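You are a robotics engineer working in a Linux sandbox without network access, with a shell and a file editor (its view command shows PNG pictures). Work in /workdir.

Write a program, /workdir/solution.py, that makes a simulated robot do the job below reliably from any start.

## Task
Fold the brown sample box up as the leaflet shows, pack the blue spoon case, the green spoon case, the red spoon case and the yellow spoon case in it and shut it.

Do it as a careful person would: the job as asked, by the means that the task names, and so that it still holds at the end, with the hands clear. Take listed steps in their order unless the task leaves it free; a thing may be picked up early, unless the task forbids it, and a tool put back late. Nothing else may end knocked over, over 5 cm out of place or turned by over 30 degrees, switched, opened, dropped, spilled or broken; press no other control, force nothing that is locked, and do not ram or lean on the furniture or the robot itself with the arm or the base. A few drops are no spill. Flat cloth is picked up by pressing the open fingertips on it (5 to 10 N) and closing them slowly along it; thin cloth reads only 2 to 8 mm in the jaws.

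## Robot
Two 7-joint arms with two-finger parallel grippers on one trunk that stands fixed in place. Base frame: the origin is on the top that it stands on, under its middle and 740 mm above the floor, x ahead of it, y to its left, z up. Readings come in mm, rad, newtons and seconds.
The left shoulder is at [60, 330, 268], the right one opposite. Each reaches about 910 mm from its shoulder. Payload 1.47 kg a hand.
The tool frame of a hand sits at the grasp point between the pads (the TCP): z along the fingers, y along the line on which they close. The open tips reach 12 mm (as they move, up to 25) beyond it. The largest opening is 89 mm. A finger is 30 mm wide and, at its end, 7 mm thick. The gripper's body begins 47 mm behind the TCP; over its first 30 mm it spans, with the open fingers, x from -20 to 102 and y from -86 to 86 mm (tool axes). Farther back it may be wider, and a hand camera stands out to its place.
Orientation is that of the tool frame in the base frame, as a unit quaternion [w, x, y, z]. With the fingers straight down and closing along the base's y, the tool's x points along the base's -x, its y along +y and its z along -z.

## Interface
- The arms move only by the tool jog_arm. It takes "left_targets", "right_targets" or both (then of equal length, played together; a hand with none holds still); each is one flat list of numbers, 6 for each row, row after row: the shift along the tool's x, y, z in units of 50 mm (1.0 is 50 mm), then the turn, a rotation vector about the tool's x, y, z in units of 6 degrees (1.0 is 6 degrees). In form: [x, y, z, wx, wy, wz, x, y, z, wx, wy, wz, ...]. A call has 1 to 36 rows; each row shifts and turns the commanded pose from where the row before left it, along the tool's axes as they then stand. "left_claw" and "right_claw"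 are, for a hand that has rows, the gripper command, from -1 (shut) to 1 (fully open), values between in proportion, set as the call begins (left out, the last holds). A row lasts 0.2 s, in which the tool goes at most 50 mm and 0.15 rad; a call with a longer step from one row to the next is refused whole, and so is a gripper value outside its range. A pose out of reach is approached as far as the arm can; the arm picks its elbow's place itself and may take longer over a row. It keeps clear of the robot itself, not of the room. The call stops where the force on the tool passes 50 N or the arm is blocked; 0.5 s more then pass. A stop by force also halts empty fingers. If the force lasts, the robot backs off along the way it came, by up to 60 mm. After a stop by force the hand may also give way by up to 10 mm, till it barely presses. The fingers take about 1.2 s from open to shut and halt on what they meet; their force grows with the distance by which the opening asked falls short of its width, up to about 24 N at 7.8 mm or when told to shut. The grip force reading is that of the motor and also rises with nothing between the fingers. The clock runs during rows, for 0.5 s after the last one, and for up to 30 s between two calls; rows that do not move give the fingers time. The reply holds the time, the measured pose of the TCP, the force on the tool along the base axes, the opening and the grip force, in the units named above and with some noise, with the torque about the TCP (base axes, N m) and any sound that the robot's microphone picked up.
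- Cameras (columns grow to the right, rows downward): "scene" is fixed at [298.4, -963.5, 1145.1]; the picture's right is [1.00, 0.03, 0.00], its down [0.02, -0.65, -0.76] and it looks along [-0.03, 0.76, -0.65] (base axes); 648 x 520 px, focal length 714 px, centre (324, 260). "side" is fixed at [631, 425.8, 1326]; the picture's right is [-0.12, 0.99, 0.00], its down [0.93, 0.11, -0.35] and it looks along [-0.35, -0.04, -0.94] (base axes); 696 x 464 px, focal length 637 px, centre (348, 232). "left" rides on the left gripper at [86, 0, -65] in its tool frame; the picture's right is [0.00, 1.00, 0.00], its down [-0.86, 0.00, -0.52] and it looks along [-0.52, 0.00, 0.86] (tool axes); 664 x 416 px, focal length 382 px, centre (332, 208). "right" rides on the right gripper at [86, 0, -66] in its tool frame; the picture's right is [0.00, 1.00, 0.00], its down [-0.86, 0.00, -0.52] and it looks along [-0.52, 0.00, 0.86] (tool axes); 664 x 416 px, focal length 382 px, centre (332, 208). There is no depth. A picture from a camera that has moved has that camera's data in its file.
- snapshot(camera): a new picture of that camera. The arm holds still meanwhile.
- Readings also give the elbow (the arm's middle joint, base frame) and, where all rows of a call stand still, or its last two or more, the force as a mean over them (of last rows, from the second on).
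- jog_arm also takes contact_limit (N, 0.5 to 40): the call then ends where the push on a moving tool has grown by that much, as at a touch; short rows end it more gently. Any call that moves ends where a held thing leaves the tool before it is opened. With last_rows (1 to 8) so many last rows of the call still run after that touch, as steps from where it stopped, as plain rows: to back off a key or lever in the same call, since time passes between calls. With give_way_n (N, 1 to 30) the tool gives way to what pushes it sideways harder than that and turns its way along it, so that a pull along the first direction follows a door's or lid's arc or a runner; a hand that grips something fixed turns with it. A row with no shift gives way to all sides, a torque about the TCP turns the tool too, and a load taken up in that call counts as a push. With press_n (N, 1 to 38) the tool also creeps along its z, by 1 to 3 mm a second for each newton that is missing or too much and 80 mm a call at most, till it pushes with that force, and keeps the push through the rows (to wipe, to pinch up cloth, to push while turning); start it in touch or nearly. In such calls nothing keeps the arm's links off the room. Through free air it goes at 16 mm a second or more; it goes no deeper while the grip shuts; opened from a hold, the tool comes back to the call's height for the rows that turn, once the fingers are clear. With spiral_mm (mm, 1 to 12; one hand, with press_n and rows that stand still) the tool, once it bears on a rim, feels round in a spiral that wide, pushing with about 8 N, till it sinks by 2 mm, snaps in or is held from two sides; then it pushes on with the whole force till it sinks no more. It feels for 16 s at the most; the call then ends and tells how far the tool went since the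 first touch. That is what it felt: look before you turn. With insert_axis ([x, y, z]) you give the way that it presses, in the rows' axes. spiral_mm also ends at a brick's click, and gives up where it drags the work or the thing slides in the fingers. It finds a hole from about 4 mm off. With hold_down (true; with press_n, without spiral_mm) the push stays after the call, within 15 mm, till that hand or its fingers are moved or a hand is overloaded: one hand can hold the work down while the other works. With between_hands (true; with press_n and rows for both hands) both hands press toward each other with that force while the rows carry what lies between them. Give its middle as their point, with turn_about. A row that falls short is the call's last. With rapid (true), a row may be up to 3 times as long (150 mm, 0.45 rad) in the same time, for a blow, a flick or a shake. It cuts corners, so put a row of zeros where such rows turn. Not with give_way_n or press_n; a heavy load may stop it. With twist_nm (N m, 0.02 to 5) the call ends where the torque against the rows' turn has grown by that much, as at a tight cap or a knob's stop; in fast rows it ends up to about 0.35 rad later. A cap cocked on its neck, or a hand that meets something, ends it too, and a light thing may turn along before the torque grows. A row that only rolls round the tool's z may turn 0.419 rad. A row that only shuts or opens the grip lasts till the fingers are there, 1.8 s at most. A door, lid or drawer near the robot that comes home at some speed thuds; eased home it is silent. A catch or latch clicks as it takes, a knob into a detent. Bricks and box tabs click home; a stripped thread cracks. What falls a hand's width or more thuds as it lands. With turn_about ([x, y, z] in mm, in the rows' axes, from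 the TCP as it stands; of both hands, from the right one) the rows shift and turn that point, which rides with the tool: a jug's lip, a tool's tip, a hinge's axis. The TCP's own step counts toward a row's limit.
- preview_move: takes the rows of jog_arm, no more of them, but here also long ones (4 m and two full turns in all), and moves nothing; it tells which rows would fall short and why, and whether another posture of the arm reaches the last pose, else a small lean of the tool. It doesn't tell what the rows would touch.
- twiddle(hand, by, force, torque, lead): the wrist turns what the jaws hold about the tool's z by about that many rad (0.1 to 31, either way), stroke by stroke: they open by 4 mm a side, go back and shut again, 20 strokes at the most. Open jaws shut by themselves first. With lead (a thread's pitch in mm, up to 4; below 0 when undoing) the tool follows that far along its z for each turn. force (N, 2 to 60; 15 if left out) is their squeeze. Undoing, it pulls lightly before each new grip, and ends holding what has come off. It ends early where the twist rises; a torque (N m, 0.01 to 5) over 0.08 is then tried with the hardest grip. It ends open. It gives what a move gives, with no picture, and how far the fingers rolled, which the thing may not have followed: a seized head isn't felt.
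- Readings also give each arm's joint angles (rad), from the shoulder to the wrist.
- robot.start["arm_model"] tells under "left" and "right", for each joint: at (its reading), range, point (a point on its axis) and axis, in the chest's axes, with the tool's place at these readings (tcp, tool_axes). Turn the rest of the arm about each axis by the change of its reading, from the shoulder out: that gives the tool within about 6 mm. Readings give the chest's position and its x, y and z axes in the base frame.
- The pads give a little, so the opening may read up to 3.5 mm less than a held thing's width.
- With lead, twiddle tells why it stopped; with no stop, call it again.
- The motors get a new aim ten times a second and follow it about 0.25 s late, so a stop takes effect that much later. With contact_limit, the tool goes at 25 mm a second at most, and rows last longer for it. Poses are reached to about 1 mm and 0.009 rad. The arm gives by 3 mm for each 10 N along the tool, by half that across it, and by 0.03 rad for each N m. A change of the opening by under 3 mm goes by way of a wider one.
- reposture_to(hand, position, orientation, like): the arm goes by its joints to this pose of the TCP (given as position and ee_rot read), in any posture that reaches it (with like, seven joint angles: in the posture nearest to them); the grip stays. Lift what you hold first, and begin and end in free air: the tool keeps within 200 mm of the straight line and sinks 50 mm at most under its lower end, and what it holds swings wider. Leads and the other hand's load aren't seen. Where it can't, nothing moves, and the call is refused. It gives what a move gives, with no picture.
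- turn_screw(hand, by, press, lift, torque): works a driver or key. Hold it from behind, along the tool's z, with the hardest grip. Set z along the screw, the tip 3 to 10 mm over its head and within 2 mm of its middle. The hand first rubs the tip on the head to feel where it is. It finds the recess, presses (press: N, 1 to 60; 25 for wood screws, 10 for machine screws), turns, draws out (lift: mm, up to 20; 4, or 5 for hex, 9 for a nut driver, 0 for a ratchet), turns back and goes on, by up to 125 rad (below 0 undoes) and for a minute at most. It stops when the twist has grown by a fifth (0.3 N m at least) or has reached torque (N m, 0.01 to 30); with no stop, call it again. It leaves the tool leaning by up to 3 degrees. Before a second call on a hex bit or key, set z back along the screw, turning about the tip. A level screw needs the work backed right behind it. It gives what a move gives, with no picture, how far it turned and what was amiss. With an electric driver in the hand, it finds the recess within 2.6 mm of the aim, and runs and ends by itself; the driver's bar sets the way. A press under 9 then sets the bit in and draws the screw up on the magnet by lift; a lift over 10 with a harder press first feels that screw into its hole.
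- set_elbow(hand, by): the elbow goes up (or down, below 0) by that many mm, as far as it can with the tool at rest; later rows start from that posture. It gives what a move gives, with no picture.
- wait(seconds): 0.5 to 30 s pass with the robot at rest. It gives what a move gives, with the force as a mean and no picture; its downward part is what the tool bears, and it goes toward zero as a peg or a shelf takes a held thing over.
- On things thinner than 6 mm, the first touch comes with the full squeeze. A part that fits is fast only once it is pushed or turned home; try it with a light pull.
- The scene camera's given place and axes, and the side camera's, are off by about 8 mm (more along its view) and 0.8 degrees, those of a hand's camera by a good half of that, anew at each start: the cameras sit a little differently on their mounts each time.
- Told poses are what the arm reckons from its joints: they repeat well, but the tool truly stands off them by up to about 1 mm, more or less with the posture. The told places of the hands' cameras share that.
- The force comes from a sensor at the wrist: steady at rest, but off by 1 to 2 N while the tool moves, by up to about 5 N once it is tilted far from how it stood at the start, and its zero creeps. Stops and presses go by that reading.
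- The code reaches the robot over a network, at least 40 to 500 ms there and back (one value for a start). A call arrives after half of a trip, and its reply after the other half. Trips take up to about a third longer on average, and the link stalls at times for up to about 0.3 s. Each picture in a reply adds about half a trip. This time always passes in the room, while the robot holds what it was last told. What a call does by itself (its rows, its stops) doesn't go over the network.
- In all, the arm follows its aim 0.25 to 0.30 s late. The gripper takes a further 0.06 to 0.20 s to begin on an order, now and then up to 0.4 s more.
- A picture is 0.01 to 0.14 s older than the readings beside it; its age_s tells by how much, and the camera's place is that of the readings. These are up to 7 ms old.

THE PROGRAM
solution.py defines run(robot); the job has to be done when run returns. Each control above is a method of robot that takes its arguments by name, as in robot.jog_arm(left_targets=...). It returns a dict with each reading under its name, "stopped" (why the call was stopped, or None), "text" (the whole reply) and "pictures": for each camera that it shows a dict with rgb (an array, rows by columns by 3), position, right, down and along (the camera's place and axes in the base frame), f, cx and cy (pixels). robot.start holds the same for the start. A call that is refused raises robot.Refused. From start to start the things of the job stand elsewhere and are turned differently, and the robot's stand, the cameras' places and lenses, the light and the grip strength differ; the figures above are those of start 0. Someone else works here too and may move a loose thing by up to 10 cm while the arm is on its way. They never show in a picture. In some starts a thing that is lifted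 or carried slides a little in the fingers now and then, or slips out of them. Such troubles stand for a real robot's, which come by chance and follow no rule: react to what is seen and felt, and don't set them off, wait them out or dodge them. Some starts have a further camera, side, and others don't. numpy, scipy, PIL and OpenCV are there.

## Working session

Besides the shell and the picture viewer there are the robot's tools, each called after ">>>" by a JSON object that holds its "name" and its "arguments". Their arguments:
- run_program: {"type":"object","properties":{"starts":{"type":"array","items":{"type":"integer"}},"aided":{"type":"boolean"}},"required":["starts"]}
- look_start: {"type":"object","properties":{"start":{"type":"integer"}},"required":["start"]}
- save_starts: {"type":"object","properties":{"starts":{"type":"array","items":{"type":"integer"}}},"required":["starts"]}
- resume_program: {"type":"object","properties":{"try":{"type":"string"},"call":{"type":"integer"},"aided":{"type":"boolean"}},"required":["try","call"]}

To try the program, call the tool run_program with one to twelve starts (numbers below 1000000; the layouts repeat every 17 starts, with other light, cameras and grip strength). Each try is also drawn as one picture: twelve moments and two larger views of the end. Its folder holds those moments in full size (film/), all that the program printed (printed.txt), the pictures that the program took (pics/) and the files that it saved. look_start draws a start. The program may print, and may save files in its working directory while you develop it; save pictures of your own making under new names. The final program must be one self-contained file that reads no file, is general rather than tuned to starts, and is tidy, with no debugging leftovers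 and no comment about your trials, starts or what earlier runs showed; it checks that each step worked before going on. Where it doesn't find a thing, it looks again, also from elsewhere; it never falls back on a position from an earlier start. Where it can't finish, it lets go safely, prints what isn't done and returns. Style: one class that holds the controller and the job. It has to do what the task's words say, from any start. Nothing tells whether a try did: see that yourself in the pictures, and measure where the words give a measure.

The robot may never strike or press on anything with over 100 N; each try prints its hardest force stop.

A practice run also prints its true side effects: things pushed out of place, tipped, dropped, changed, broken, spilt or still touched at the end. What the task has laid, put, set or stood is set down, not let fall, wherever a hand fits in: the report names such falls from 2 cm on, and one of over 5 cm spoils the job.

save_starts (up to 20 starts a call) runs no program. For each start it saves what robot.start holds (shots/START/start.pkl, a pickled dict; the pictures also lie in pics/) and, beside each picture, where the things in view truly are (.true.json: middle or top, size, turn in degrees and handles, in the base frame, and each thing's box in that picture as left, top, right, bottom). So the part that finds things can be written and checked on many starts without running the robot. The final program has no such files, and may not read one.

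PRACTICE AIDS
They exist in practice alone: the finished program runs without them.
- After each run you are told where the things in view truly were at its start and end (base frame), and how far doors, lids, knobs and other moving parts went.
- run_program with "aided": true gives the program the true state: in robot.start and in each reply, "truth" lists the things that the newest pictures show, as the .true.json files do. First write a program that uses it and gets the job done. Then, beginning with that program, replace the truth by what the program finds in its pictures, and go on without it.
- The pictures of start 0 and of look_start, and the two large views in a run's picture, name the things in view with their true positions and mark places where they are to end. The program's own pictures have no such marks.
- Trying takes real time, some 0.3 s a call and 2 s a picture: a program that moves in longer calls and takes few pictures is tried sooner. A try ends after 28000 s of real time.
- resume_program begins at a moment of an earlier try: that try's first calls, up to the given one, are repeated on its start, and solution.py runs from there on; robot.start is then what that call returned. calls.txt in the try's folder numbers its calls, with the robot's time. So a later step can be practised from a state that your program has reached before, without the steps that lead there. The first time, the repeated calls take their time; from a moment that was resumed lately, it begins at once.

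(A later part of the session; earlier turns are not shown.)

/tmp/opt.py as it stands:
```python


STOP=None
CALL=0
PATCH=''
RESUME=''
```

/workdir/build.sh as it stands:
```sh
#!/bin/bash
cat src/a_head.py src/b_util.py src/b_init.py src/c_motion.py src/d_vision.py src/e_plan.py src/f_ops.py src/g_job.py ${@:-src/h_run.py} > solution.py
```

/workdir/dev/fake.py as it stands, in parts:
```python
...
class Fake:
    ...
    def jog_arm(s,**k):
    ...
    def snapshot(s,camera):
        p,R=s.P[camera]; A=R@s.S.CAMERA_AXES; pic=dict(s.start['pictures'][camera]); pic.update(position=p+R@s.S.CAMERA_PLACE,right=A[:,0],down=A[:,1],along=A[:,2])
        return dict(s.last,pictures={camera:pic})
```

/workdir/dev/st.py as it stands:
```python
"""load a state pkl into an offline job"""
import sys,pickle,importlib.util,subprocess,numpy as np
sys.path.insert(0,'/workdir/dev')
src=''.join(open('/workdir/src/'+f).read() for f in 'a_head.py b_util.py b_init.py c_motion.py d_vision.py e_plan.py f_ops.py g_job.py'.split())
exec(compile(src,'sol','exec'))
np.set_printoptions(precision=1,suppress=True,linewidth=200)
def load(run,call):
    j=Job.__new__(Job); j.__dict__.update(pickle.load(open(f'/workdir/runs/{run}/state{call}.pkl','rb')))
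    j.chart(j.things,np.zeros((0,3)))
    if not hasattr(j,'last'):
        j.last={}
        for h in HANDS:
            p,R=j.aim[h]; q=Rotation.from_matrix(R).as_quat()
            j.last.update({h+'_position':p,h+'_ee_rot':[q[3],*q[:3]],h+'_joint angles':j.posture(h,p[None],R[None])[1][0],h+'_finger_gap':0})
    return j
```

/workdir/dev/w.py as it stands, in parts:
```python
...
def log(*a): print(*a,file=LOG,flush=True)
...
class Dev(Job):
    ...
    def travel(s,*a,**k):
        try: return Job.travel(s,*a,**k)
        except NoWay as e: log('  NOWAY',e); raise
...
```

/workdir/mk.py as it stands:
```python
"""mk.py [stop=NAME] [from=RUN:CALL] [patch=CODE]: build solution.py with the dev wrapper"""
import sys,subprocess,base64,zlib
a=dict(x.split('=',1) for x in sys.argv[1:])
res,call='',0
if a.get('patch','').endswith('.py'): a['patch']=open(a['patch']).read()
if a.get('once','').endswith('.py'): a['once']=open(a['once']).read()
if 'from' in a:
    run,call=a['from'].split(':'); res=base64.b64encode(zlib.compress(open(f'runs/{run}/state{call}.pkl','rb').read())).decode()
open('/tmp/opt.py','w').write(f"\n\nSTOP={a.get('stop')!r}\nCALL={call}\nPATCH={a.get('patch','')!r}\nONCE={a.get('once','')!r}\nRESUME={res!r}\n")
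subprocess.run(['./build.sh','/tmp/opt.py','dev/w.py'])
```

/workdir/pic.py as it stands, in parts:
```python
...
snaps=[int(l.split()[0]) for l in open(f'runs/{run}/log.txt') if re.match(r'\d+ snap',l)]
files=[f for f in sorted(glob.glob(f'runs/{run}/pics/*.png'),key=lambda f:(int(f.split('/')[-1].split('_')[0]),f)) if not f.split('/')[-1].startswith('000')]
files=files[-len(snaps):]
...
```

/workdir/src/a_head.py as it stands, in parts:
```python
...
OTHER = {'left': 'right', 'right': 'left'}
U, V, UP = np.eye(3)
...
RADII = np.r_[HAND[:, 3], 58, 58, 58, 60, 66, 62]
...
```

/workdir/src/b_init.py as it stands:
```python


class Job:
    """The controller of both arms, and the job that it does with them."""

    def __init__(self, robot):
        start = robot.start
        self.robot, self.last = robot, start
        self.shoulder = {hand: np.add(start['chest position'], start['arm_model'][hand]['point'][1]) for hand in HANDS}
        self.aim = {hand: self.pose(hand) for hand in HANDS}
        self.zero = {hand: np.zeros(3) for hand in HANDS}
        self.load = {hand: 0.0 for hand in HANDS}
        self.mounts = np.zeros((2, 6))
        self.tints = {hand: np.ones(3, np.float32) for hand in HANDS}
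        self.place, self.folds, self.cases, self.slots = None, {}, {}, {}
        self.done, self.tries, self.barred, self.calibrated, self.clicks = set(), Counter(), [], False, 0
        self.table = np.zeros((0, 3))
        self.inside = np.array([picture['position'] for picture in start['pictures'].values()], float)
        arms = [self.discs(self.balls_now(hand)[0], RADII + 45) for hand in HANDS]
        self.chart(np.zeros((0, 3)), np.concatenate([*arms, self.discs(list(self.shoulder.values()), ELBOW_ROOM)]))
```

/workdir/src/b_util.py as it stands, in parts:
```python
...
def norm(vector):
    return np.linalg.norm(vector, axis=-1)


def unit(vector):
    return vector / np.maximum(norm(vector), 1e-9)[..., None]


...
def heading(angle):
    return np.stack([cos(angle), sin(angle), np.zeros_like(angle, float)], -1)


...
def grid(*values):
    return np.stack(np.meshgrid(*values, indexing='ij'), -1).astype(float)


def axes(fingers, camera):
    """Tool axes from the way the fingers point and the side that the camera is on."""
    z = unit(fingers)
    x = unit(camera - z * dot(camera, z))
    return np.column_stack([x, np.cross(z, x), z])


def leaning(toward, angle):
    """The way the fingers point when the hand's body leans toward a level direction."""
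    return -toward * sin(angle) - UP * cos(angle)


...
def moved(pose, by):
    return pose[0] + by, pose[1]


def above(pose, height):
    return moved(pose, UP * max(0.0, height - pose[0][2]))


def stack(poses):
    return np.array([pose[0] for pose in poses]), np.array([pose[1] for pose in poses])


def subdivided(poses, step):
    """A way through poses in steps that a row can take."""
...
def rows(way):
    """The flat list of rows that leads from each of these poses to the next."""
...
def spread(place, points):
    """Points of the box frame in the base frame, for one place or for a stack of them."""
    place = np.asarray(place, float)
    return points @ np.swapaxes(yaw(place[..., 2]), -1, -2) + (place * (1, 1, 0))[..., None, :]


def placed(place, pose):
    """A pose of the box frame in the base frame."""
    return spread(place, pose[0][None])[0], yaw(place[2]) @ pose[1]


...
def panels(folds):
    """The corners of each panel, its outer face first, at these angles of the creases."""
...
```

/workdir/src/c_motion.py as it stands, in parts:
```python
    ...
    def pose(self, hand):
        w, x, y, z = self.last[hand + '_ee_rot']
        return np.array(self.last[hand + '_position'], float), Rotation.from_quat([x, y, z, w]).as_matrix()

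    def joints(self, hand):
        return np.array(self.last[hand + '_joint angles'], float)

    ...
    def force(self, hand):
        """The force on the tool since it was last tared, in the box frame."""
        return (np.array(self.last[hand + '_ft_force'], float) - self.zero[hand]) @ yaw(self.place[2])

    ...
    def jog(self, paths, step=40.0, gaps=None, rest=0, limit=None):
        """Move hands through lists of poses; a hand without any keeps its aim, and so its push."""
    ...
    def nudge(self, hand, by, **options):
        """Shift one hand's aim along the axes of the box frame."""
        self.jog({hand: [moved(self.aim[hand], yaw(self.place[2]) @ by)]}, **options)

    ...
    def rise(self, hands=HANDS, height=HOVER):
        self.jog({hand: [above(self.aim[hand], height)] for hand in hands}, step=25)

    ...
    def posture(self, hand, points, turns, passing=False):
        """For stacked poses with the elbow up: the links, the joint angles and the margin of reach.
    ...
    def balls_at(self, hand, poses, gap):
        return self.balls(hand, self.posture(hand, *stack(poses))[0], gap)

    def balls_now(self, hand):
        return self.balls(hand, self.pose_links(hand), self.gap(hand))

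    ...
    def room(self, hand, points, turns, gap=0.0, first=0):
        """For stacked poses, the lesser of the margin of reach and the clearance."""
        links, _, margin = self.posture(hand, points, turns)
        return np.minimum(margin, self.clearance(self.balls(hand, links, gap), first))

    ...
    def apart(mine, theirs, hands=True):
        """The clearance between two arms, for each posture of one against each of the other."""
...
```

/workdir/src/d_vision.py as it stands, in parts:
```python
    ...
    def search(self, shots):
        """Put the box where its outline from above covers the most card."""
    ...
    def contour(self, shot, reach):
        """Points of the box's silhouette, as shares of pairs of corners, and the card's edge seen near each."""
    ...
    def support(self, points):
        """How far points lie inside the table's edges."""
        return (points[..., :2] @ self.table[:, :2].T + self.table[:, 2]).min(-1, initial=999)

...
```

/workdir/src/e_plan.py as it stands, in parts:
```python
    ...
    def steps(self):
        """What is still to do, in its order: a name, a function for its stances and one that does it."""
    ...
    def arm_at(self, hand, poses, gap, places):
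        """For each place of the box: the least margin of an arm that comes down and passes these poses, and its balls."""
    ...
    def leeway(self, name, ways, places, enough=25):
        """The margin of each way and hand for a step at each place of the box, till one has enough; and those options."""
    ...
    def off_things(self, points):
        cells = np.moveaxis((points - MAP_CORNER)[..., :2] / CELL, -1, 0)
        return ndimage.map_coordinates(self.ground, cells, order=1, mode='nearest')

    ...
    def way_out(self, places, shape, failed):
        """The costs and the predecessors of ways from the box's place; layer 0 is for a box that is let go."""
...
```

>>> {"name": "resume_program", "arguments": {"try": "059_start13", "call": 243, "aided": true}}

```text
start 13: the program ran to its end; ended at 405 s after 11 calls; force stops 2, the hardest at 50 N; side effects: none; picture: runs/060_start13/film.png
truly, at the start (base frame, mm): brown sample box middle [200.0, 125.0, 2.0], turned 108.0 degrees; blue spoon case middle [218.0, 490.0, 14.0], turned -87.0 degrees; brown sample box inside top [198.0, 124.0, 3.0], turned 108.0 degrees; green spoon case middle [217.0, 392.0, 14.0], turned -92.0 degrees; red spoon case middle [292.0, 490.0, 14.0], turned -94.0 degrees; yellow spoon case middle [291.0, 392.0, 14.0], turned -88.0 degrees; blue t-shirt middle [-31.0, 651.0, 22.0], its own corners (two of the hem, then the upper outer ends) [[-190.0, 760.0, 40.0], [80.0, 751.0, 34.0], [126.0, 628.0, 20.0], [-169.0, 605.0, 36.0]], the middle of its top edge [4.0, 526.0, 44.0], 23% lying open; laundry basket middle [-35.0, 650.0, 25.0], turned 90.0 degrees; brown sample box left front ear middle [323.0, 44.0, 2.0], turned to -0.0 degrees (shut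 90.0, open 0.0); brown sample box inner wall middle [336.0, 169.0, 2.0], turned to -0.0 degrees (shut 90.0, open 0.0); brown sample box wall top middle [311.0, 161.0, 2.0], turned to -0.0 degrees (shut 90.0, open 0.0); brown sample box front wall middle [286.0, 153.0, 2.0], turned to -0.0 degrees (shut 90.0, open 0.0); brown sample box left side middle [235.0, 15.0, 2.0], turned to 0.0 degrees (shut 90.0, open 0.0); steel tray middle [255.0, 441.0, 6.0], turned -90.0 degrees
truly, at the end (base frame, mm): brown sample box middle [255.0, -28.0, 2.0], turned 146.0 degrees; blue spoon case middle [218.0, 490.0, 14.0], turned -87.0 degrees; brown sample box inside top [254.0, -30.0, 3.0], turned 146.0 degrees; green spoon case middle [217.0, 392.0, 14.0], turned -92.0 degrees; red spoon case middle [292.0, 490.0, 14.0], turned -94.0 degrees; yellow spoon case middle [291.0, 392.0, 14.0], turned -88.0 degrees; brown sample box right side middle [163.0, 34.0, 15.0], turned to 36.1 degrees (shut 90.0, open 0.0); brown sample box right front ear middle [216.0, 81.0, 39.0], turned to 78.2 degrees (shut 90.0, open 0.0); brown sample box right back ear middle [113.0, -41.0, 15.0], turned to 0.3 degrees (shut 90.0, open 0.0); brown sample box back wall middle [204.0, -103.0, 2.0], turned to 0.0 degrees (shut 90.0, open 0.0); brown sample box front wall middle [306.0, 46.0, 2.0], turned to 0.0 degrees (shut 90.0, open 0.0); brown sample box wall top middle [321.0, 69.0, 2.0], turned to -0.0 degrees (shut 90.0, open 0.0); brown sample box right lid wing middle [69.0, -117.0, 2.0], turned to 0.2 degrees (shut 90.0, open 0.0); brown sample box left back ear middle [277.0, -121.0, 29.0], turned to 87.1 degrees (shut 90.0, open 0.0); brown sample box inner wall middle [335.0, 90.0,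 2.0], turned to -0.0 degrees (shut 90.0, open 0.0); brown sample box left front ear middle [350.0, -8.0, 30.0], turned to 76.2 degrees (shut 90.0, open 0.0)
truly, parts that move: brown sample box left front ear turns from 90 (shut) to 0 (open) degrees: -0 at the start, -73.9 to 148.7 on the way, 76.2 at the end; brown sample box inner wall turns from 90 (shut) to 0 (open) degrees: -0 at the start, -0 to -0 on the way, -0 at the end; brown sample box wall top turns from 90 (shut) to 0 (open) degrees: -0 at the start, -0 to -0 on the way, -0 at the end; brown sample box front wall turns from 90 (shut) to 0 (open) degrees: -0 at the start, -0 to 0.2 on the way, 0 at the end; brown sample box left side turns from 90 (shut) to 0 (open) degrees: 0 at the start, 0 to 160.2 on the way, 79.5 at the end; brown sample box right front ear turns from 90 (shut) to 0 (open) degrees: -0 at the start, -0 to 152.6 on the way, 78.2 at the end; brown sample box right side turns from 90 (shut) to 0 (open) degrees: 0 at the start, 0 to 92.7 on the way, 36.1 at the end; brown sample box back wall turns from 90 (shut) to 0 (open) degrees: -0 at the start, -0.1 to 0.3 on the way, 0 at the end
stopped
```

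```bash
cd /workdir; tail -14 runs/060_start13/log.txt | cut -c1-900
```

```text
252 PREVIEW every row is in reach
253 404s jog <module> R [ -0.2 101.   62.6] F[0.2 0.2 0.3] g0.0 
time_s: 404.3
left_position: [379.3, 415.3, 169.6]
left_ee_rot: [-0.003, 0.895, -0.446, -0.001]
left_ft_force: [0.3, -0.2, -0.6]
left_torque: [0.02, 0.05, 0.01]
left_finger_gap: 0.0
left_grip_force: 22.0
left_joint angles: [-0.257, -0.405, -0.002, 2.613, -0.007, 0.932, -1.178]
left_elbow: [-5.1, 312 [-0.4 -0.1 19.8]
254 405s jog <module> R [ -0.3 100.9  42.9] F[0.1 0.1 0.1] g0.0 
[-0.3 -0.2  0.1]
END t 405 real 512
```

```bash
cd /workdir; head -24 runs/060_start13/log.txt | cut -c1-600; cat runs/060_start13/calls.txt | tail -12
```

```text
244 386s wai  
== STEP right back ear call 244 try 0 t 386 real 487
  MOVE right [  0.  101.1  42.7] [1. 0. 0.] [248.  -23.1  57.3] -> [248.   26.9 -92.7] 17 True 4s
245 392s rep move_box/travel L [440.1 125.9 169.9] F[-0.1  0.3 -0.2] g0.0 
246 394s rep move_box/travel R [  0.1 101.9 125.1] F[1.5 0.7 0.2] g0.0 
247 snap right confirm/look/snap
  FIT 0.54 [251.8 -28.   57.1] LS=80 LFE=80 LBE=90 RS=76 RFE=80 RBE=-22
  TRU ERR [-0.9  3.3  1.1] tilt 0 RS=37 RFE=78 LBE=87 LFE=76
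248 397s jog slide/pinch/grip R [  1.8 107.1 125. ] F[1.4 0.6 0.1] g23.9 
249 397s jog slide/pinch/descend R [ -0.  100.5 124.8] F[ 1.4  0.4 -0.3] g23.9 
250 402s jog slide/pinch/descend R [  0.  100.8  42.8] F[-0.9 -0.   1.3] g23.9 
251 403s jog slide/pinch/grip R [  0.1 100.8  42.8] F[-0.3  0.1  0.3] g0.0 
!! TROUBLE right back ear the right hand has not got the card
252 PREVIEW every row is in reach
253 404s jog <module> R [ -0.2 101.   62.6] F[0.2 0.2 0.3] g0.0 
time_s: 404.3
left_position: [379.3, 415.3, 169.6]
left_ee_rot: [-0.003, 0.895, -0.446, -0.001]
left_ft_force: [0.3, -0.2, -0.6]
left_torque: [0.02, 0.05, 0.01]
left_finger_gap: 0.0
left_grip_force: 22.0
left_joint angles: [-0.257, -0.405, -0.002, 2.613, -0.007, 0.932, -1.178]
left_elbow: [-5.1, 312 [-0.4 -0.1 19.8]
243 384.5 s snapshot
244 385.7 s wait
245 392.4 s reposture_to
246 394.4 s reposture_to
247 394.5 s snapshot
248 396.6 s jog_arm
249 397.4 s jog_arm
250 401.5 s jog_arm
251 403.1 s jog_arm
252 403.2 s preview_move
253 404.3 s jog_arm
254 405.3 s jog_arm
```

```bash
cd /workdir; cat > dev/x4.py <<'EOF'
def txt(): log('   TEXT',' | '.join(l for l in j.last['text'].split('\n') if not l.startswith(('left_','right_','chest','time'))))
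def arm(h): log('   ARM',h,j.pose(h)[0],'q',np.round(j.joints(h),2).tolist(),'el',np.array(j.last[h+'_elbow']),'model',j.posture(h,*stack([j.pose(h)]))[0][3][0])
j.place=np.zeros(3); h='left'; arm(h)
try:
    for k in range(4):
        j.nudge(h,-V*12,step=4); arm(h)
except Trouble as e: txt(); arm(h)
j.rise([h]); j.aim[h]=j.pose(h)
j.place=np.array([250,100,16.])
j.travel({'left':(np.array([380,415,170.]),axes(-UP,heading(53)))})
h='right'; pl=np.array([248,-23,57.]); pose=(np.array([0,101,50.]),axes(unit(np.array([0,-.24,-1])),U))
j.travel({h:placed(pl,above(pose,125))}); j.jog({h:[placed(pl,pose)]}); arm(h)
leg=[placed(pl+np.array([0,17*k,-10*k]),pose) for k in (1,2,3,4)]
r.preview_move(right_targets=rows(subdivided([j.aim[h],*leg],14)))
for p in leg:
    try: j.jog({h:[p]},step=14)
    except Trouble as e: log(e)
    txt(); arm(h); log('want',p[0])
p=j.pose(h); r.preview_move(right_targets=rows(subdivided([p,moved(p,40*UP)],20)))
for d in (40*UP,60*U,-60*U,-40*UP):
    a=j.pose(h)[0]; j.last=r.jog_arm(right_targets=rows(subdivided([p,moved(p,d)],10))); txt(); log(d,j.pose(h)[0]-a)
raise KeyboardInterrupt
EOF
python mk.py from=059_start13:75 patch=dev/x4.py
```

```text
(no output)
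```

>>> {"name": "resume_program", "arguments": {"try": "059_start13", "call": 96, "aided": true}}

```text
start 13: the program did not end by itself; ended at 170 s after 17 calls; force stops 1, the hardest at 50 N; side effects: none; picture: runs/061_start13/film.png
truly, at the start (base frame, mm): brown sample box middle [200.0, 125.0, 2.0], turned 108.0 degrees; blue spoon case middle [218.0, 490.0, 14.0], turned -87.0 degrees; brown sample box inside top [198.0, 124.0, 3.0], turned 108.0 degrees; green spoon case middle [217.0, 392.0, 14.0], turned -92.0 degrees; red spoon case middle [292.0, 490.0, 14.0], turned -94.0 degrees; yellow spoon case middle [291.0, 392.0, 14.0], turned -88.0 degrees; blue t-shirt middle [-31.0, 651.0, 22.0], its own corners (two of the hem, then the upper outer ends) [[-190.0, 760.0, 40.0], [80.0, 751.0, 34.0], [126.0, 628.0, 20.0], [-169.0, 605.0, 36.0]], the middle of its top edge [4.0, 526.0, 44.0], 23% lying open; laundry basket middle [-35.0, 650.0, 25.0], turned 90.0 degrees; brown sample box left front ear middle [323.0, 44.0, 2.0], turned to -0.0 degrees (shut 90.0, open 0.0); brown sample box inner wall middle [336.0, 169.0, 2.0], turned to -0.0 degrees (shut 90.0, open 0.0); brown sample box wall top middle [311.0, 161.0, 2.0], turned to -0.0 degrees (shut 90.0, open 0.0); brown sample box front wall middle [286.0, 153.0, 2.0], turned to -0.0 degrees (shut 90.0, open 0.0); brown sample box left side middle [235.0, 15.0, 2.0], turned to 0.0 degrees (shut 90.0, open 0.0); steel tray middle [255.0, 441.0, 6.0], turned -90.0 degrees
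truly, at the end (base frame, mm): brown sample box middle [238.0, 93.0, 2.0], turned 106.0 degrees; blue spoon case middle [218.0, 490.0, 14.0], turned -87.0 degrees; brown sample box inside top [236.0, 93.0, 3.0], turned 106.0 degrees; green spoon case middle [217.0, 392.0, 14.0], turned -92.0 degrees; red spoon case middle [292.0, 490.0, 14.0], turned -94.0 degrees; yellow spoon case middle [291.0, 392.0, 14.0], turned -88.0 degrees; brown sample box right side middle [207.0, 204.0, 2.0], turned to 0.1 degrees (shut 90.0, open 0.0); brown sample box back wall middle [151.0, 69.0, 2.0], turned to 0.0 degrees (shut 90.0, open 0.0); brown sample box right back ear middle [120.0, 180.0, 2.0], turned to 0.2 degrees (shut 90.0, open 0.0); brown sample box front wall middle [325.0, 117.0, 2.0], turned to 0.0 degrees (shut 90.0, open 0.0); brown sample box right front ear middle [296.0, 229.0, 2.0], turned to 0.0 degrees (shut 90.0, open 0.0); brown sample box wall top middle [351.0, 124.0, 2.0], turned to 0.0 degrees (shut 90.0, open 0.0); brown sample box inner wall middle [376.0, 131.0, 2.0], turned to 0.0 degrees (shut 90.0, open 0.0); brown sample box left side middle [268.0, -18.0, 2.0], turned to 0.3 degrees (shut 90.0, open 0.0); brown sample box lid middle [69.0, 46.0, 2.0], turned to -0.1 degrees (shut 90.0, open 0.0); brown sample box right lid wing middle [38.0, 146.0, 2.0], turned to 0.0 degrees (shut 90.0, open 0.0)
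truly, parts that move: brown sample box left front ear turns from 90 (shut) to 0 (open) degrees: -0 at the start, -0 to -0 on the way, 0 at the end; brown sample box inner wall turns from 90 (shut) to 0 (open) degrees: -0 at the start, -0 to -0 on the way, 0 at the end; brown sample box wall top turns from 90 (shut) to 0 (open) degrees: -0 at the start, -0 to -0 on the way, 0 at the end; brown sample box front wall turns from 90 (shut) to 0 (open) degrees: -0 at the start, -0 to -0 on the way, 0 at the end; brown sample box left side turns from 90 (shut) to 0 (open) degrees: 0 at the start, 0 to 0.3 on the way, 0.3 at the end; brown sample box right front ear turns from 90 (shut) to 0 (open) degrees: -0 at the start, -0 to -0 on the way, 0 at the end; brown sample box right side turns from 90 (shut) to 0 (open) degrees: 0 at the start, 0 to 0.1 on the way, 0.1 at the end; brown sample box back wall turns from 90 (shut) to 0 (open) degrees: -0 at the start, -0 to -0 on the way, 0 at the end
stopped
```

```bash
cd /workdir; sed 's/  */ /g' runs/061_start13/log.txt | cut -c1-420
```

```text
76 148s wai l F[-1.3 3.1 9.1] 
AIM RESET left
AIM RESET right
 ARM left [237.5 108.6 27.2] q [0.87, -0.14, 0.03, 2.91, 0.01, 0.37, -0.4] el [ 67. 320.1 565. ] model [ 67.2 321.1 565.4]
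77 149s jog <module> L [238.2 96.9 27.1] F[-0.5 5. 12.4] g0.0 
 ARM left [238.2 96.9 27.1] q [0.88, -0.11, 0.04, 2.88, 0.01, 0.37, -0.38] el [ 72.1 312.9 564.6] model [ 72.5 313.7 564.9]
78 151s jog <module> L [237.2 85.1 27.3] F[-0.1 -0.1 1.6] g0.0 stopped in row 3 (left hand): the force on the tool passed its limit at 50 N (the readings are from after the stop); the commanded pose is now the measured one
 TEXT left joints allow a turn about the tool's z of: [2.793, -3.491] | right joints allow a turn about the tool's z of: [0.698, -6.283] | stops so far: 1, the hardest at 50 N | stopped in row 3 (left hand): the force on the tool passed its limit at 50 N (the readings are from after the stop); the commanded pose is now the measured one
 ARM left [237.2 85.1 27.3] q [0.89, -0.08, 0.06, 2.85, 0.01, 0.38, -0.36] el [ 75.1 305.9 564.1] model [ 76.5 307.2 564.2]
79 152s jog <module>/rise L [237.2 85.7 124.8] F[-0.4 0.1 0.2] g0.0 
80 154s rep <module>/travel L [212.3 267.7 170.8] F[-0.1 -0.3 0.2] g0.0 
81 157s rep <module>/travel R [-102.6 -41.1 124.5] F[ 0.2 0.3 -0.4] g0.0 
82 158s jog <module> R [-101.7 -41.2 50.3] F[0.4 0.4 0.1] g0.0 
 ARM right [163.6 32.4 50.3] q [1.21, 0.1, 0.17, 2.5, -0.39, 0.67, 0.7] el [ 80. -250.9 553.9] model [ 75.4 -250.2 554.2]
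83 PREVIEW every row is in reach
84 160s jog <module> R [-82.6 -15.1 50. ] F[ 0.6 0.2 -0.7] g0.0 
 TEXT left joints allow a turn about the tool's z of: [4.538, -3.142] | right joints allow a turn about the tool's z of: [2.269, -4.014] | stops so far: 1, the hardest at 50 N
 ARM right [174.8 62.7 50. ] q [1.21, 0.21, 0.16, 2.35, -0.35, 0.75, 0.82] el [ 91.9 -223. 544. ] model [ 82.4 -222. 544.3]
want [174.1 62.9 50. ]
85 161s jog <module> R [-62.4 9.2 49.5] F[ 0.5 0.5 -0.4] g0.0 
 TEXT left joints allow a turn about the tool's z of: [4.538, -2.967] | right joints allow a turn about the tool's z of: [2.269, -4.538] | stops so far: 1, the hardest at 50 N
 ARM right [187.5 91.7 49.5] q [1.21, 0.3, 0.14, 2.2, -0.3, 0.82, 0.93] el [ 101.9 -198.1 532. ] model [ 90.4 -196.1 532. ]
want [187.2 91.7 50. ]
86 162s jog <module> R [-40.9 30.5 49.4] F[ 0.6 0.3 -0.3] g0.0 
 TEXT left joints allow a turn about the tool's z of: [4.538, -2.967] | right joints allow a turn about the tool's z of: [2.618, -4.538] | stops so far: 1, the hardest at 50 N
 ARM right [202.3 118. 49.4] q [1.21, 0.4, 0.12, 2.05, -0.26, 0.89, 1.03] el [ 111.1 -177. 517.9] model [ 99.3 -174.3 518.5]
want [202.1 118. 50. ]
87 163s jog <module> R [-19.1 48.3 50. ] F[ 0.7 0.4 -0.1] g0.0 
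 TEXT left joints allow a turn about the tool's z of: [4.538, -2.967] | right joints allow a turn about the tool's z of: [2.443, -4.712] | stops so far: 1, the hardest at 50 N
 ARM right [218.3 141.2 50. ] q [1.21, 0.48, 0.1, 1.91, -0.21, 0.96, 1.14] el [ 120.1 -158. 503.8] model [ 109.3 -155.5 503.9]
want [218.5 141.6 50. ]
88 PREVIEW every row is in reach
89 165s jog <module> R [-18.7 49. 89.6] F[ 0.7 0.4 -0.4] g0.0 
 TEXT right joints allow a turn about the tool's z of: [2.094, -4.712] | stops so far: 1, the hardest at 50 N
[ 0. 0. 40.] [ 0.2 0.7 39.6]
90 167s jog <module> R [39.2 32.5 89.7] F[ 0.7 0.3 -0.2] g0.0 
 TEXT right joints allow a turn about the tool's z of: [2.618, -4.538] | stops so far: 1, the hardest at 50 N
[60. 0. 0.] [60.2 0.1 0.1]
91 169s jog <module> R [-19.3 48.7 90. ] F[ 0.8 0.3 -0.2] g0.0 
 TEXT right joints allow a turn about the tool's z of: [2.094, -4.712] | stops so far: 1, the hardest at 50 N
[-60. -0. -0.] [-60.7 -0.5 0.3]
92 170s jog <module> R [-19.1 48.5 49.7] F[ 0.7 0.4 -0.2] g0.0 
 TEXT right joints allow a turn about the tool's z of: [2.443, -4.712] | stops so far: 1, the hardest at 50 N
[ -0. -0. -40.] [ 0.3 -0.1 -40.3]
END t 170 real 184
```

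```bash
cd /workdir; python - <<'EOF'
import pickle,numpy as np
for s in (0,13,8):
    d=pickle.load(open(f'shots/{s}/start.pkl','rb'))
    for h in ('left','right'):
        m=d['arm_model'][h]; print(s,h,m['range'],np.round(m['point'][1]))
EOF
sed -n '/^25[1-6] /p' runs/059_start13/log.txt | cut -c1-120; grep -h REFUSED -A1 -B1 runs/059_start*/log.txt | cut -c1-130 | head -30
```

```text
0 left [[-3.05433, 3.05433], [-2.02458, 2.05949], [-3.05433, 3.05433], [-0.05236, 3.15905], [-3.05433, 3.05433], [-1.65806, 3.10669], [-3.05433, 3.05433]] [ 60. 330.   0.]
0 right [[-3.05433, 3.05433], [-2.02458, 2.05949], [-3.05433, 3.05433], [-0.05236, 3.15905], [-3.05433, 3.05433], [-1.65806, 3.10669], [-3.05433, 3.05433]] [  60. -330.    0.]
13 left [[-3.05433, 3.05433], [-2.02458, 2.05949], [-3.05433, 3.05433], [-0.05236, 3.15905], [-3.05433, 3.05433], [-1.65806, 3.10669], [-3.05433, 3.05433]] [ 60. 330.   0.]
13 right [[-3.05433, 3.05433], [-2.02458, 2.05949], [-3.05433, 3.05433], [-0.05236, 3.15905], [-3.05433, 3.05433], [-1.65806, 3.10669], [-3.05433, 3.05433]] [  60. -330.    0.]
8 left [[-3.05433, 3.05433], [-2.02458, 2.05949], [-3.05433, 3.05433], [-0.05236, 3.15905], [-3.05433, 3.05433], [-1.65806, 3.10669], [-3.05433, 3.05433]] [ 60. 330.   0.]
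8 right [[-3.05433, 3.05433], [-2.02458, 2.05949], [-3.05433, 3.05433], [-0.05236, 3.15905], [-3.05433, 3.05433], [-1.65806, 3.10669], [-3.05433, 3.05433]] [  60. -330.    0.]
251 402s jog move_box/slide R [ -0.1 101.1  43.4] F[ 0.2  0.1 -0.2] g2.7 
252 404s jog move_box/slide R [ 76.2 154.9  43.3] F[ 0.4 -0.1  0. ] g2.7 
253 405s jog withdraw/grip R [ 76.  154.7  43.3] F[ 0.2 -0.2 -0.1] g18.9 
254 406s jog withdraw/let_go R [ 76.2 154.5  45.5] F[ 0.3 -0.1 -0.1] g18.9 
255 snap left locate/look/snap
256 snap right locate/look/snap
59 67s rep survey/calibrate/travel L [194.4 563.9 169.6] F[ 0.3  0.1 -0.1] g0.0 
60 REFUSED it found no way there; nothing moved
  NOWAY the right arm was refused its way: it found no way there; nothing moved
--
408 664s jog pack/grip L [-111.6  -31.5  118.9] F[ 7.8 -0.7 -6. ] g50.2 R [-216.1  -33.8  128. ] F[-8.   1.1  5.8] g0.0 
409 REFUSED it found no way there; nothing moved
  NOWAY the left arm was refused its way: it found no way there; nothing moved
--
553 912s rep locate/find_box/travel L [443.6  68.2 170.1] F[ 0.2 -0.   0.5] g80.5 
554 REFUSED it found no way there; nothing moved
  NOWAY the right arm was refused its way: it found no way there; nothing moved
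--
69 91s rep survey/calibrate/travel R [199.4 250.2 270.7] F[ 0.3 -0.1  0. ] g0.0 
70 REFUSED it found no way there; nothing moved
  NOWAY the left arm was refused its way: it found no way there; nothing moved
--
  CASE yellow [ 503.4 -615.2   63. ] 0.56 true ([501.0, -597.0, 14.0], -115.0, 0)
52 REFUSED it found no way there; nothing moved
  NOWAY the left arm was refused its way: it found no way there; nothing moved
```

```bash
cd /workdir; cat > dev/q1.py <<'EOF'
import sys; sys.path.insert(0,'dev')
from st import *
import matplotlib; matplotlib.use('Agg'); import matplotlib.pyplot as plt
cases=[a.split(':') for a in sys.argv[1:]]
fig,ax=plt.subplots(1,len(cases),figsize=(6*len(cases),7),squeeze=False)
for (run,call),a in zip(cases,ax[0]):
    j=load(run,int(call)); print(run,j.place,j.done,{k:round(v) for k,v in j.folds.items()})
    x,y,angle=j.place
    places = grid(np.arange(x % 25 - 50, 600, 25), np.arange(y % 25 - 675, 675, 25), angle + np.arange(0,360,10))
    shape, places = places.shape[:3], places.reshape(-1, 3)
    costs,before,grips=j.way_out(places,shape,[])
    print('reachable',np.isfinite(costs).sum(),'handles',[(h,round(float(j.arm_at(h,[p],24,j.place[None])[0][0]))) for h,p in grips])
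    name,st,_=j.steps()[0]
    m=j.leeway(name,st(name),places)[0].max(0); print(name,'ok places',(m>0).sum(),'both',((m>0)&np.isfinite(costs)).sum())
    a.scatter(j.things[:,0],j.things[:,1],c=j.things[:,2],s=2)
    for c in panels(j.folds).values():
        q=spread(j.place,c[:len(c)//2]); a.fill(q[:,0],q[:,1],fill=False,ec='brown')
    f=np.isfinite(costs); a.plot(places[f,0],places[f,1],'g.',ms=8,alpha=.1); a.plot(places[m>0,0],places[m>0,1],'r.',ms=2)
    gx,gy=np.meshgrid(np.arange(-300,800,10),np.arange(-900,900,10)); P=np.stack([gx,gy,0*gx],-1).astype(float)
    a.contour(gx,gy,j.support(P),[0],colors='b'); a.contour(gx,gy,j.off_things(P),[1],colors='k',linewidths=.5)
    for s in (330,-330,0): a.add_patch(plt.Circle((60*abs(s)/330,s),55,fill=False))
    a.set_aspect('equal'); a.set_xlim(-300,800); a.set_ylim(-900,800)
plt.tight_layout(); plt.savefig('v/m.png',dpi=75)
EOF
python dev/q1.py 059_start2:343 059_start8:109
```

```text
Traceback (most recent call last):
  File "/workdir/dev/q1.py", line 3, in <module>
    import matplotlib; matplotlib.use('Agg'); import matplotlib.pyplot as plt
    ^^^^^^^^^^^^^^^^^
ModuleNotFoundError: No module named 'matplotlib'
```

View /workdir/v/m.png

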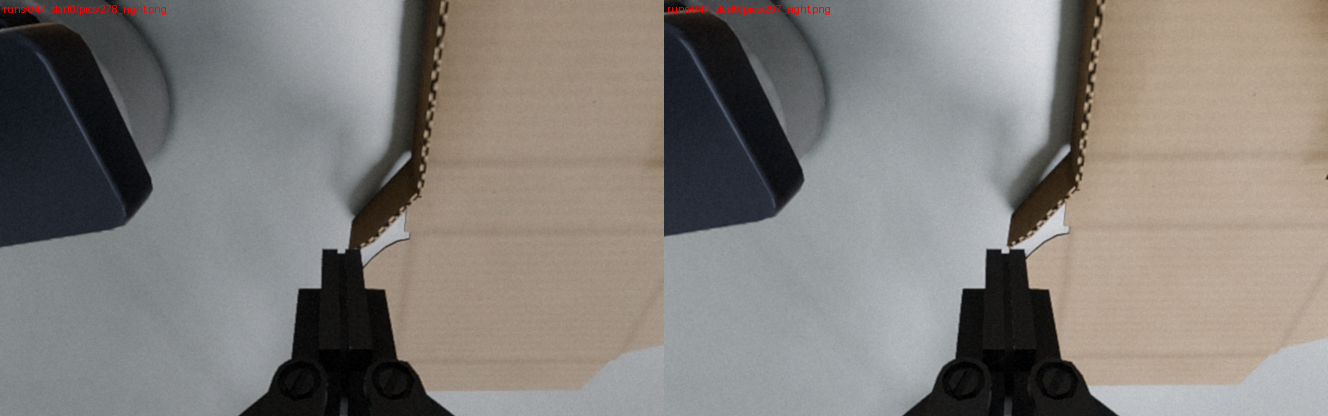

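```bash
cd /workdir; cat > dev/q1.py <<'EOF'
import sys; sys.path.insert(0,'dev')
from st import *
cases=[a.split(':') for a in sys.argv[1:]]; ims=[]
def px(p): return np.int32(np.stack([(p[...,0]+300)*.45,(800-p[...,1])*.45],-1))
for run,call in cases:
    j=load(run,int(call)); print(run,j.place,j.done,{k:round(v) for k,v in j.folds.items()})
    x,y,angle=j.place
    places = grid(np.arange(x % 25 - 50, 600, 25), np.arange(y % 25 - 675, 675, 25), angle + np.arange(0,360,10))
    shape, places = places.shape[:3], places.reshape(-1, 3)
    costs,before,grips=j.way_out(places,shape,[])
    print('reachable',np.isfinite(costs).sum(),'handles',[(h,round(float(j.arm_at(h,[p],24,j.place[None])[0][0]))) for h,p in grips])
    name,st,_=j.steps()[0]
    m=j.leeway(name,st(name),places)[0].max(0); print(name,'ok places',(m>0).sum(),'both',((m>0)&np.isfinite(costs)).sum())
    gy,gx=np.meshgrid(800-np.arange(760)/.45,np.arange(500)/.45-300,indexing='ij'); P=np.stack([gx,gy,0*gx],-1)
    im=np.full((760,500,3),255,np.uint8); im[j.support(P)<0]=(255,225,200); im[j.off_things(P)<1]=(200,200,200)
    for q in px(places[np.isfinite(costs)]): cv2.circle(im,tuple(q.tolist()),5,(150,255,150),-1)
    for q in px(places[m>0]): cv2.circle(im,tuple(q.tolist()),1,(0,0,255),-1)
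    for q,z in zip(px(j.things),j.things[:,2]): cv2.circle(im,tuple(q.tolist()),1,(0,0,0) if z<40 else (200,0,200),-1)
    for c in panels(j.folds).values(): cv2.polylines(im,[px(spread(j.place,c[:len(c)//2]))],True,(20,80,160))
    for s in (330,-330,0): cv2.circle(im,tuple(px(np.array([60*abs(s)/330,s])).tolist()),25,(0,0,0))
    ims.append(im)
cv2.imwrite('v/m.png',np.hstack(ims))
EOF
python dev/q1.py 059_start2:343 059_start8:109
```

```text
059_start2 [ 342.  -307.8   46.4] {'flap', 'right side', 'left front ear', 'left back ear', 'left side', 'right front ear'} {'flap': 96, 'left side': 74, 'left front ear': 80, 'left back ear': 90, 'right side': 74, 'right front ear': 80, 'right back ear': -14}
reachable 104 handles [('left', -159), ('left', -159), ('left', 46), ('left', 59), ('right', 11), ('right', 11), ('right', -20), ('right', -16)]
right back ear ok places 3303 both 0
059_start8 [  62.2 -165.5  185.1] {'flap'} {'flap': 97}
reachable 156 handles [('left', -5), ('left', 64), ('right', 49), ('right', 49)]
left side ok places 2018 both 0
```

View /workdir/v/m.png

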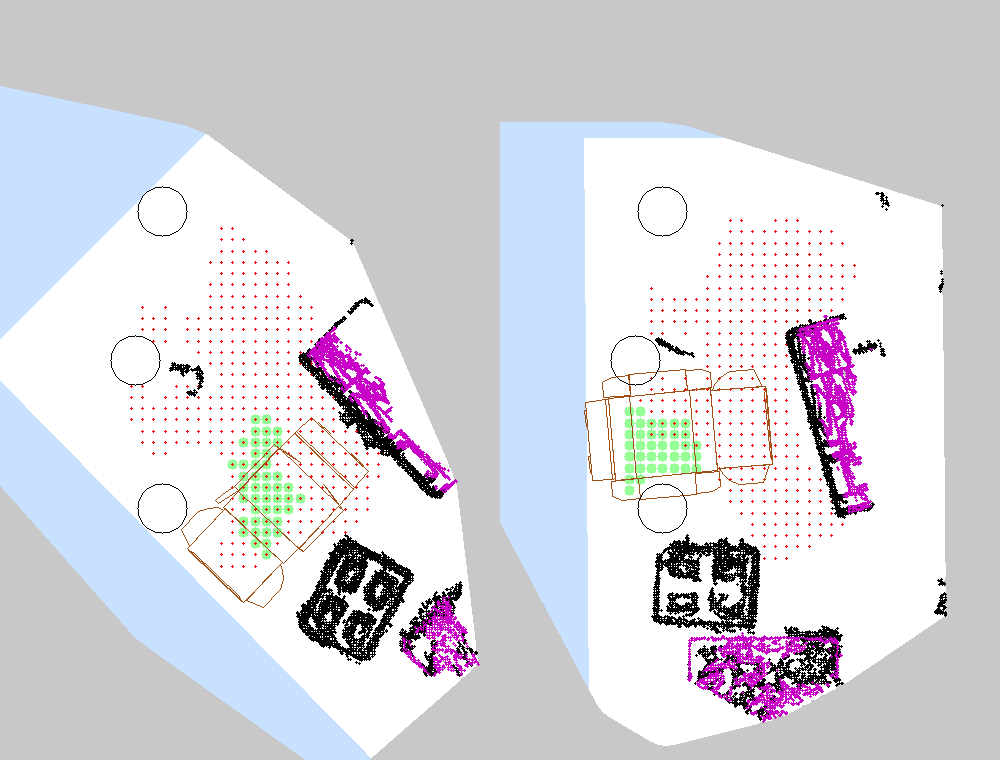

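```bash
cd /workdir; sed -n '/def depth/,/def robot_parts/p' src/d_vision.py | tail -18; cat > dev/q2.py <<'EOF'
import sys,json,glob; sys.path.insert(0,'dev')
from st import *
ims=[]
for run,call,c in (('059_start2',343,(115,-35)),('059_start8',109,(90,25))):
    j=load(run,call); t=j.things; t=t[norm(t[:,:2]-c)<70]; print(len(t),np.percentile(t[:,2],[0,25,50,75,100]))
    n=0
    for f in sorted(glob.glob(f'runs/{run}/pics/*.png'))[:60]:
        if '000_' in f: continue
        d=json.load(open(f[:-4]+'.json')); 
        if n==0 and not ims: print({k:d[k] for k in d})
        R=np.column_stack([d['right'],d['down'],d['along']]); l=(t-d['position'])@R; q=l[:,:2]/l[:,2:]*d['f']+(d['cx'],d['cy'])
        if (l[:,2]>0).all() and (q>0).all() and (q<(664,416)).all():
            n+=1
            if n%3==1 and n<11:
                im=cv2.imread(f)
                for p in q: cv2.circle(im,(int(p[0]),int(p[1])),1,(0,0,255),-1)
                cv2.putText(im,f[5:],(5,15),0,.5,(255,0,0)); ims.append(cv2.resize(im,(498,312)))
while len(ims)%3: ims.append(ims[0]*0)
cv2.imwrite('v/m.png',np.vstack([np.hstack(ims[i:i+3]) for i in range(0,len(ims),3)]))
EOF
python dev/q2.py
```

```text
        warps = [level_lens @ common.T @ own @ np.linalg.inv(lens) for own in (turn, other_turn)]
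        greys = [cv2.warpPerspective(cv2.GaussianBlur(cv2.cvtColor(shot.rgb, cv2.COLOR_RGB2GRAY), (0, 0), .9), warp, size,
                                     borderMode=cv2.BORDER_REPLICATE) for shot, warp in zip((first, second), warps)]
        matcher = cv2.StereoSGBM_create(0, 160, 7, P1=200, P2=800, disp12MaxDiff=1, preFilterCap=63,
                                        uniquenessRatio=25, speckleWindowSize=60, speckleRange=1)
        shifts = matcher.compute(*(np.pad(grey, ((0, 0), (160, 0)), 'edge') for grey in greys))[:, 160:] / 16
        slope_x, slope_y = (abs(cv2.Sobel(greys[0], cv2.CV_32F, *order)) / 8 for order in ((1, 0), (0, 1)))
        hidden, other_hidden = (cv2.warpPerspective(np.uint8(shot.hidden), warp, size, borderValue=1)
                                for shot, warp in zip((first, second), warps))
        rows, columns = np.nonzero((shifts > 20) & (slope_x > 2.2) & (slope_x > .6 * slope_y) & (hidden == 0))
        matched = np.int32(columns - shifts[rows, columns])
        keep = (matched > 6) & (other_hidden[rows, np.maximum(matched, 0)] == 0)
        rows, columns = rows[keep], columns[keep]
        rays = np.c_[columns, rows, np.ones(len(rows))] @ np.linalg.inv(level_lens).T @ common.T
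        points = eye + rays * (first.f * norm(other_eye - eye) / shifts[rows, columns])[:, None]
        return points[(points[:, 2] > -12) & (norm(points - eye) < 700)]

    def robot_parts(self):
111 [ 0.   0.7  4.5  7.7 20.8]
{'position': [162.8, -49.2, 336.1], 'right': [-0.004, 1.0, -0.0018], 'down': [0.8563, 0.0043, 0.5166], 'along': [0.5166, 0.0005, -0.8563], 'f': 381.6, 'cx': 332.0, 'cy': 208.0, 'age_s': 0.027}
{'position': [162.8, -4.3, 336.0], 'right': [-0.0032, 1.0, -0.0025], 'down': [0.8565, 0.004, 0.5161], 'along': [0.5162, -0.0005, -0.8565], 'f': 381.6, 'cx': 332.0, 'cy': 208.0, 'age_s': 0.042}
{'position': [124.7, -49.7, 312.4], 'right': [-0.0034, 1.0, -0.0016], 'down': [0.8567, 0.0037, 0.5158], 'along': [0.5158, 0.0004, -0.8567], 'f': 381.6, 'cx': 332.0, 'cy': 208.0, 'age_s': 0.03}
{'position': [350.5, -212.9, 337.1], 'right': [1.0, 0.0017, 0.0001], 'down': [0.0014, -0.8552, 0.5183], 'along': [0.001, -0.5183, -0.8552], 'f': 381.6, 'cx': 332.0, 'cy': 208.0, 'age_s': 0.051}
{'position': [395.3, -212.9, 336.7], 'right': [1.0, 0.0012, -0.0004], 'down': [0.0012, -0.8554, 0.518], 'along': [0.0002, -0.518, -0.8554], 'f': 381.6, 'cx': 332.0, 'cy': 208.0, 'age_s': 0.042}
{'position': [350.1, -174.6, 313.2], 'right': [1.0, 0.0011, 0.0004], 'down': [0.0007, -0.8553, 0.518], 'along': [0.0009, -0.518, -0.8553], 'f': 381.6, 'cx': 332.0, 'cy': 208.0, 'age_s': 0.053}
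{'position': [249.3, 164.0, 336.2], 'right': [-1.0, -0.0034, -0.0003], 'down': [-0.003, 0.8554, 0.518], 'along': [-0.0015, 0.518, -0.8554], 'f': 381.6, 'cx': 332.0, 'cy': 208.0, 'age_s': 0.027}
{'position': [205.1, 164.1, 336.0], 'right': [-1.0, -0.0012, 0.0001], 'down': [-0.0009, 0.8552, 0.5185], 'along': [-0.0008, 0.5185, -0.8552], 'f': 381.6, 'cx': 332.0, 'cy': 208.0, 'age_s': 0.038}
{'position': [248.9, 126.0, 312.4], 'right': [-1.0, -0.0015, 0.0013], 'down': [-0.0006, 0.8551, 0.5186], 'along': [-0.0018, 0.5186, -0.8551], 'f': 381.6, 'cx': 332.0, 'cy': 208.0, 'age_s': 0.029}
{'position': [349.8, -236.0, 337.0], 'right': [-1.0, 0.0025, -0.0022], 'down': [0.001, 0.8561, 0.5168], 'along': [0.0032, 0.5168, -0.8561], 'f': 381.6, 'cx': 332.0, 'cy': 208.0, 'age_s': 0.046}
77 [ 0.   1.1  6.8 12.8 24.4]
```

View /workdir/v/m.png

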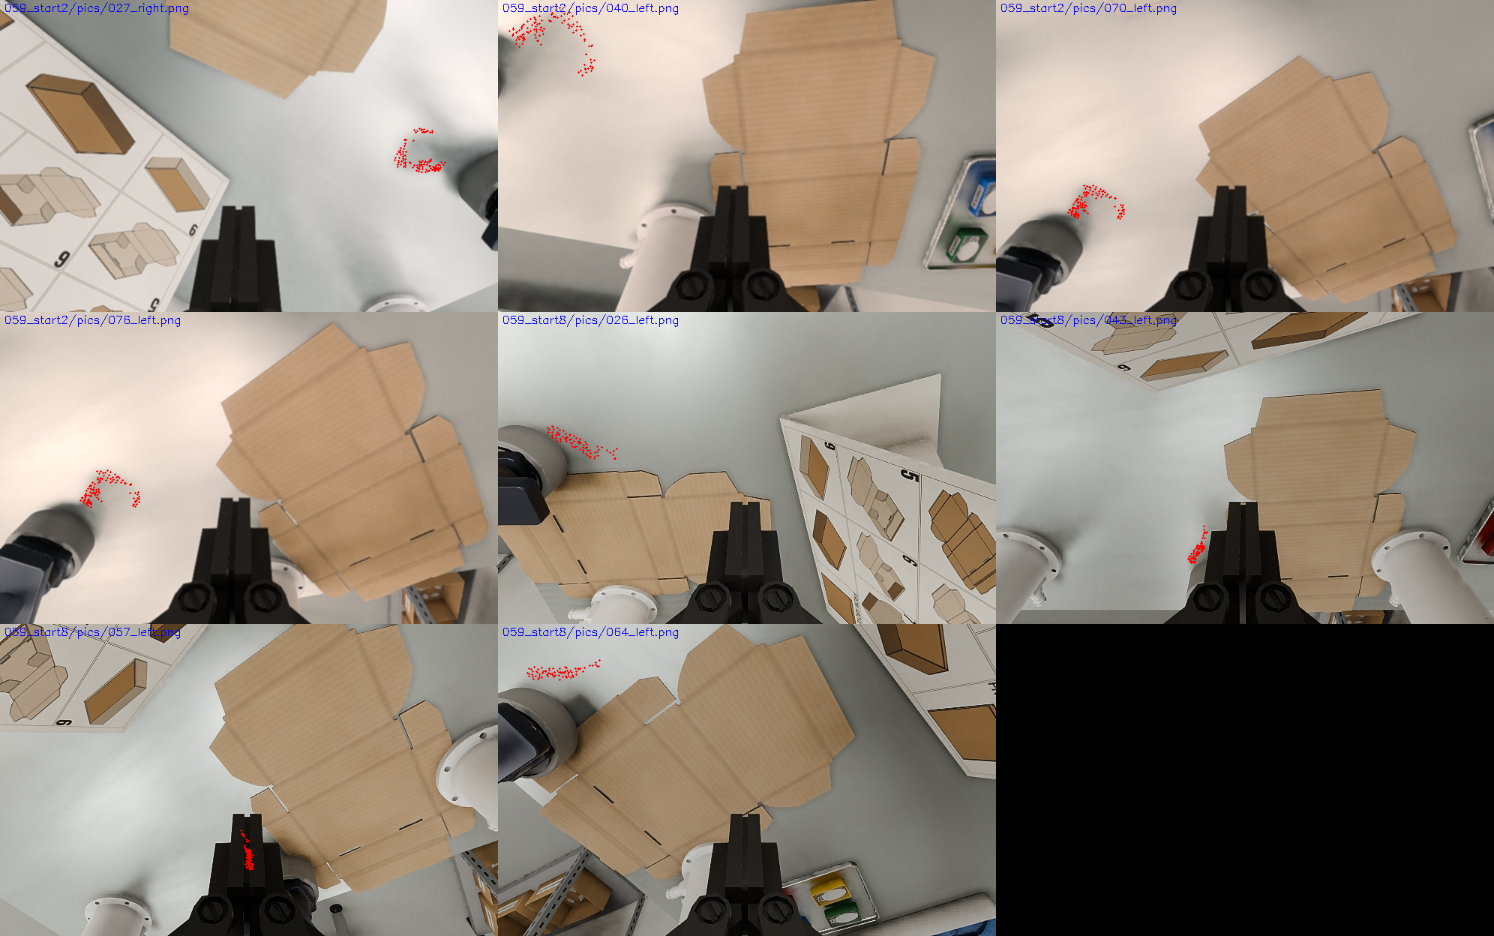

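```bash
cd /workdir; cat > dev/x4.py <<'EOF'
import re
def txt(): log('   TEXT',' | '.join(l for l in j.last['text'].split('\n') if not l.startswith(('left','right','chest','time'))))
j.place=np.zeros(3); h='left'
def tr(): r.snapshot(camera='scene'); log('   BOX',r.T['brown sample box']['centre'],r.T['brown sample box']['yaw'])
tr()
for d,step in ((-V*120,6),(V*60+U*30,6),(-V*120,10)):
    p=j.pose(h); way=subdivided([p,moved(p,d)],step); way=way[:1]*3+way
    j.last=r.jog_arm(left_targets=rows(way),press_n=12); txt(); tr()
    j.last=r.wait(seconds=.5); log('  rest',j.pose(h)[0],j.force(h))
j.aim[h]=j.pose(h); j.rise([h]); log(j.aim[h][0]-j.pose(h)[0]); j.aim[h]=j.pose(h)
j.place=np.array([250,0,16.])
j.travel({'left':(np.array([330,480,170.]),axes(-UP,heading(30)))})
h='right'; j.travel({h:(np.array([280,0,125.]),axes(-UP,heading(20)))})
def probe(h,line,what):
    o=r.r.preview_move(**{h+'_targets':rows([j.pose(h)]+line)})['text']; m=re.search(r'rows? (\d+)',o)
    if not m: log('   all ok',line[-1][0]); return
    p=line[min(int(m[1])-1,len(line)-1)]; b=j.balls_at(h,[p],0)
    ob=j.balls_now(OTHER[h]); sh=j.shoulder[OTHER[h]]; el=np.array(j.last[OTHER[h]+'_elbow'])
    seg=np.linspace(sh,el,12); pole=np.hypot(b[0,:,0],b[0,:,1])-RADII
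    log('  ',p[0],'pole %.0f ball %d'%(pole.min(),pole.argmin()),'apart %.0f'%j.apart(b,ob).min(),'upper %.0f'%(norm(b[0][:,None]-seg)-RADII[:,None]).min(),'room %.0f'%j.room(h,*stack([p]))[0],o[:110])
for y,z,lean in ((0,125,0),(60,45,0),(125,45,0),(125,45,15),(200,45,0),(200,125,0),(125,200,0)):
    probe(h,[(np.array([x,y,z],float),axes(leaning(-U,lean),heading(20))) for x in range(280,0,-8)],'pole')
for x,z in ((150,45),(150,125),(220,125)):
    probe(h,[(np.array([x,y,z],float),axes(-UP,heading(20))) for y in range(100,380,8)],'arm')
j.travel({'right':(np.array([446,-225,250.]),axes(-UP,heading(20)))}); j.travel({'left':(np.array([250,50,125.]),axes(-UP,heading(-30)))})
for x,z in ((110,45),(150,45),(150,125),(220,45),(220,125)):
    probe('left',[(np.array([x,y,z],float),axes(-UP,heading(-30))) for y in range(-40,-320,-8)],'arm')
raise KeyboardInterrupt
EOF
python mk.py from=059_start13:75 patch=dev/x4.py
```

```text
(no output)
```

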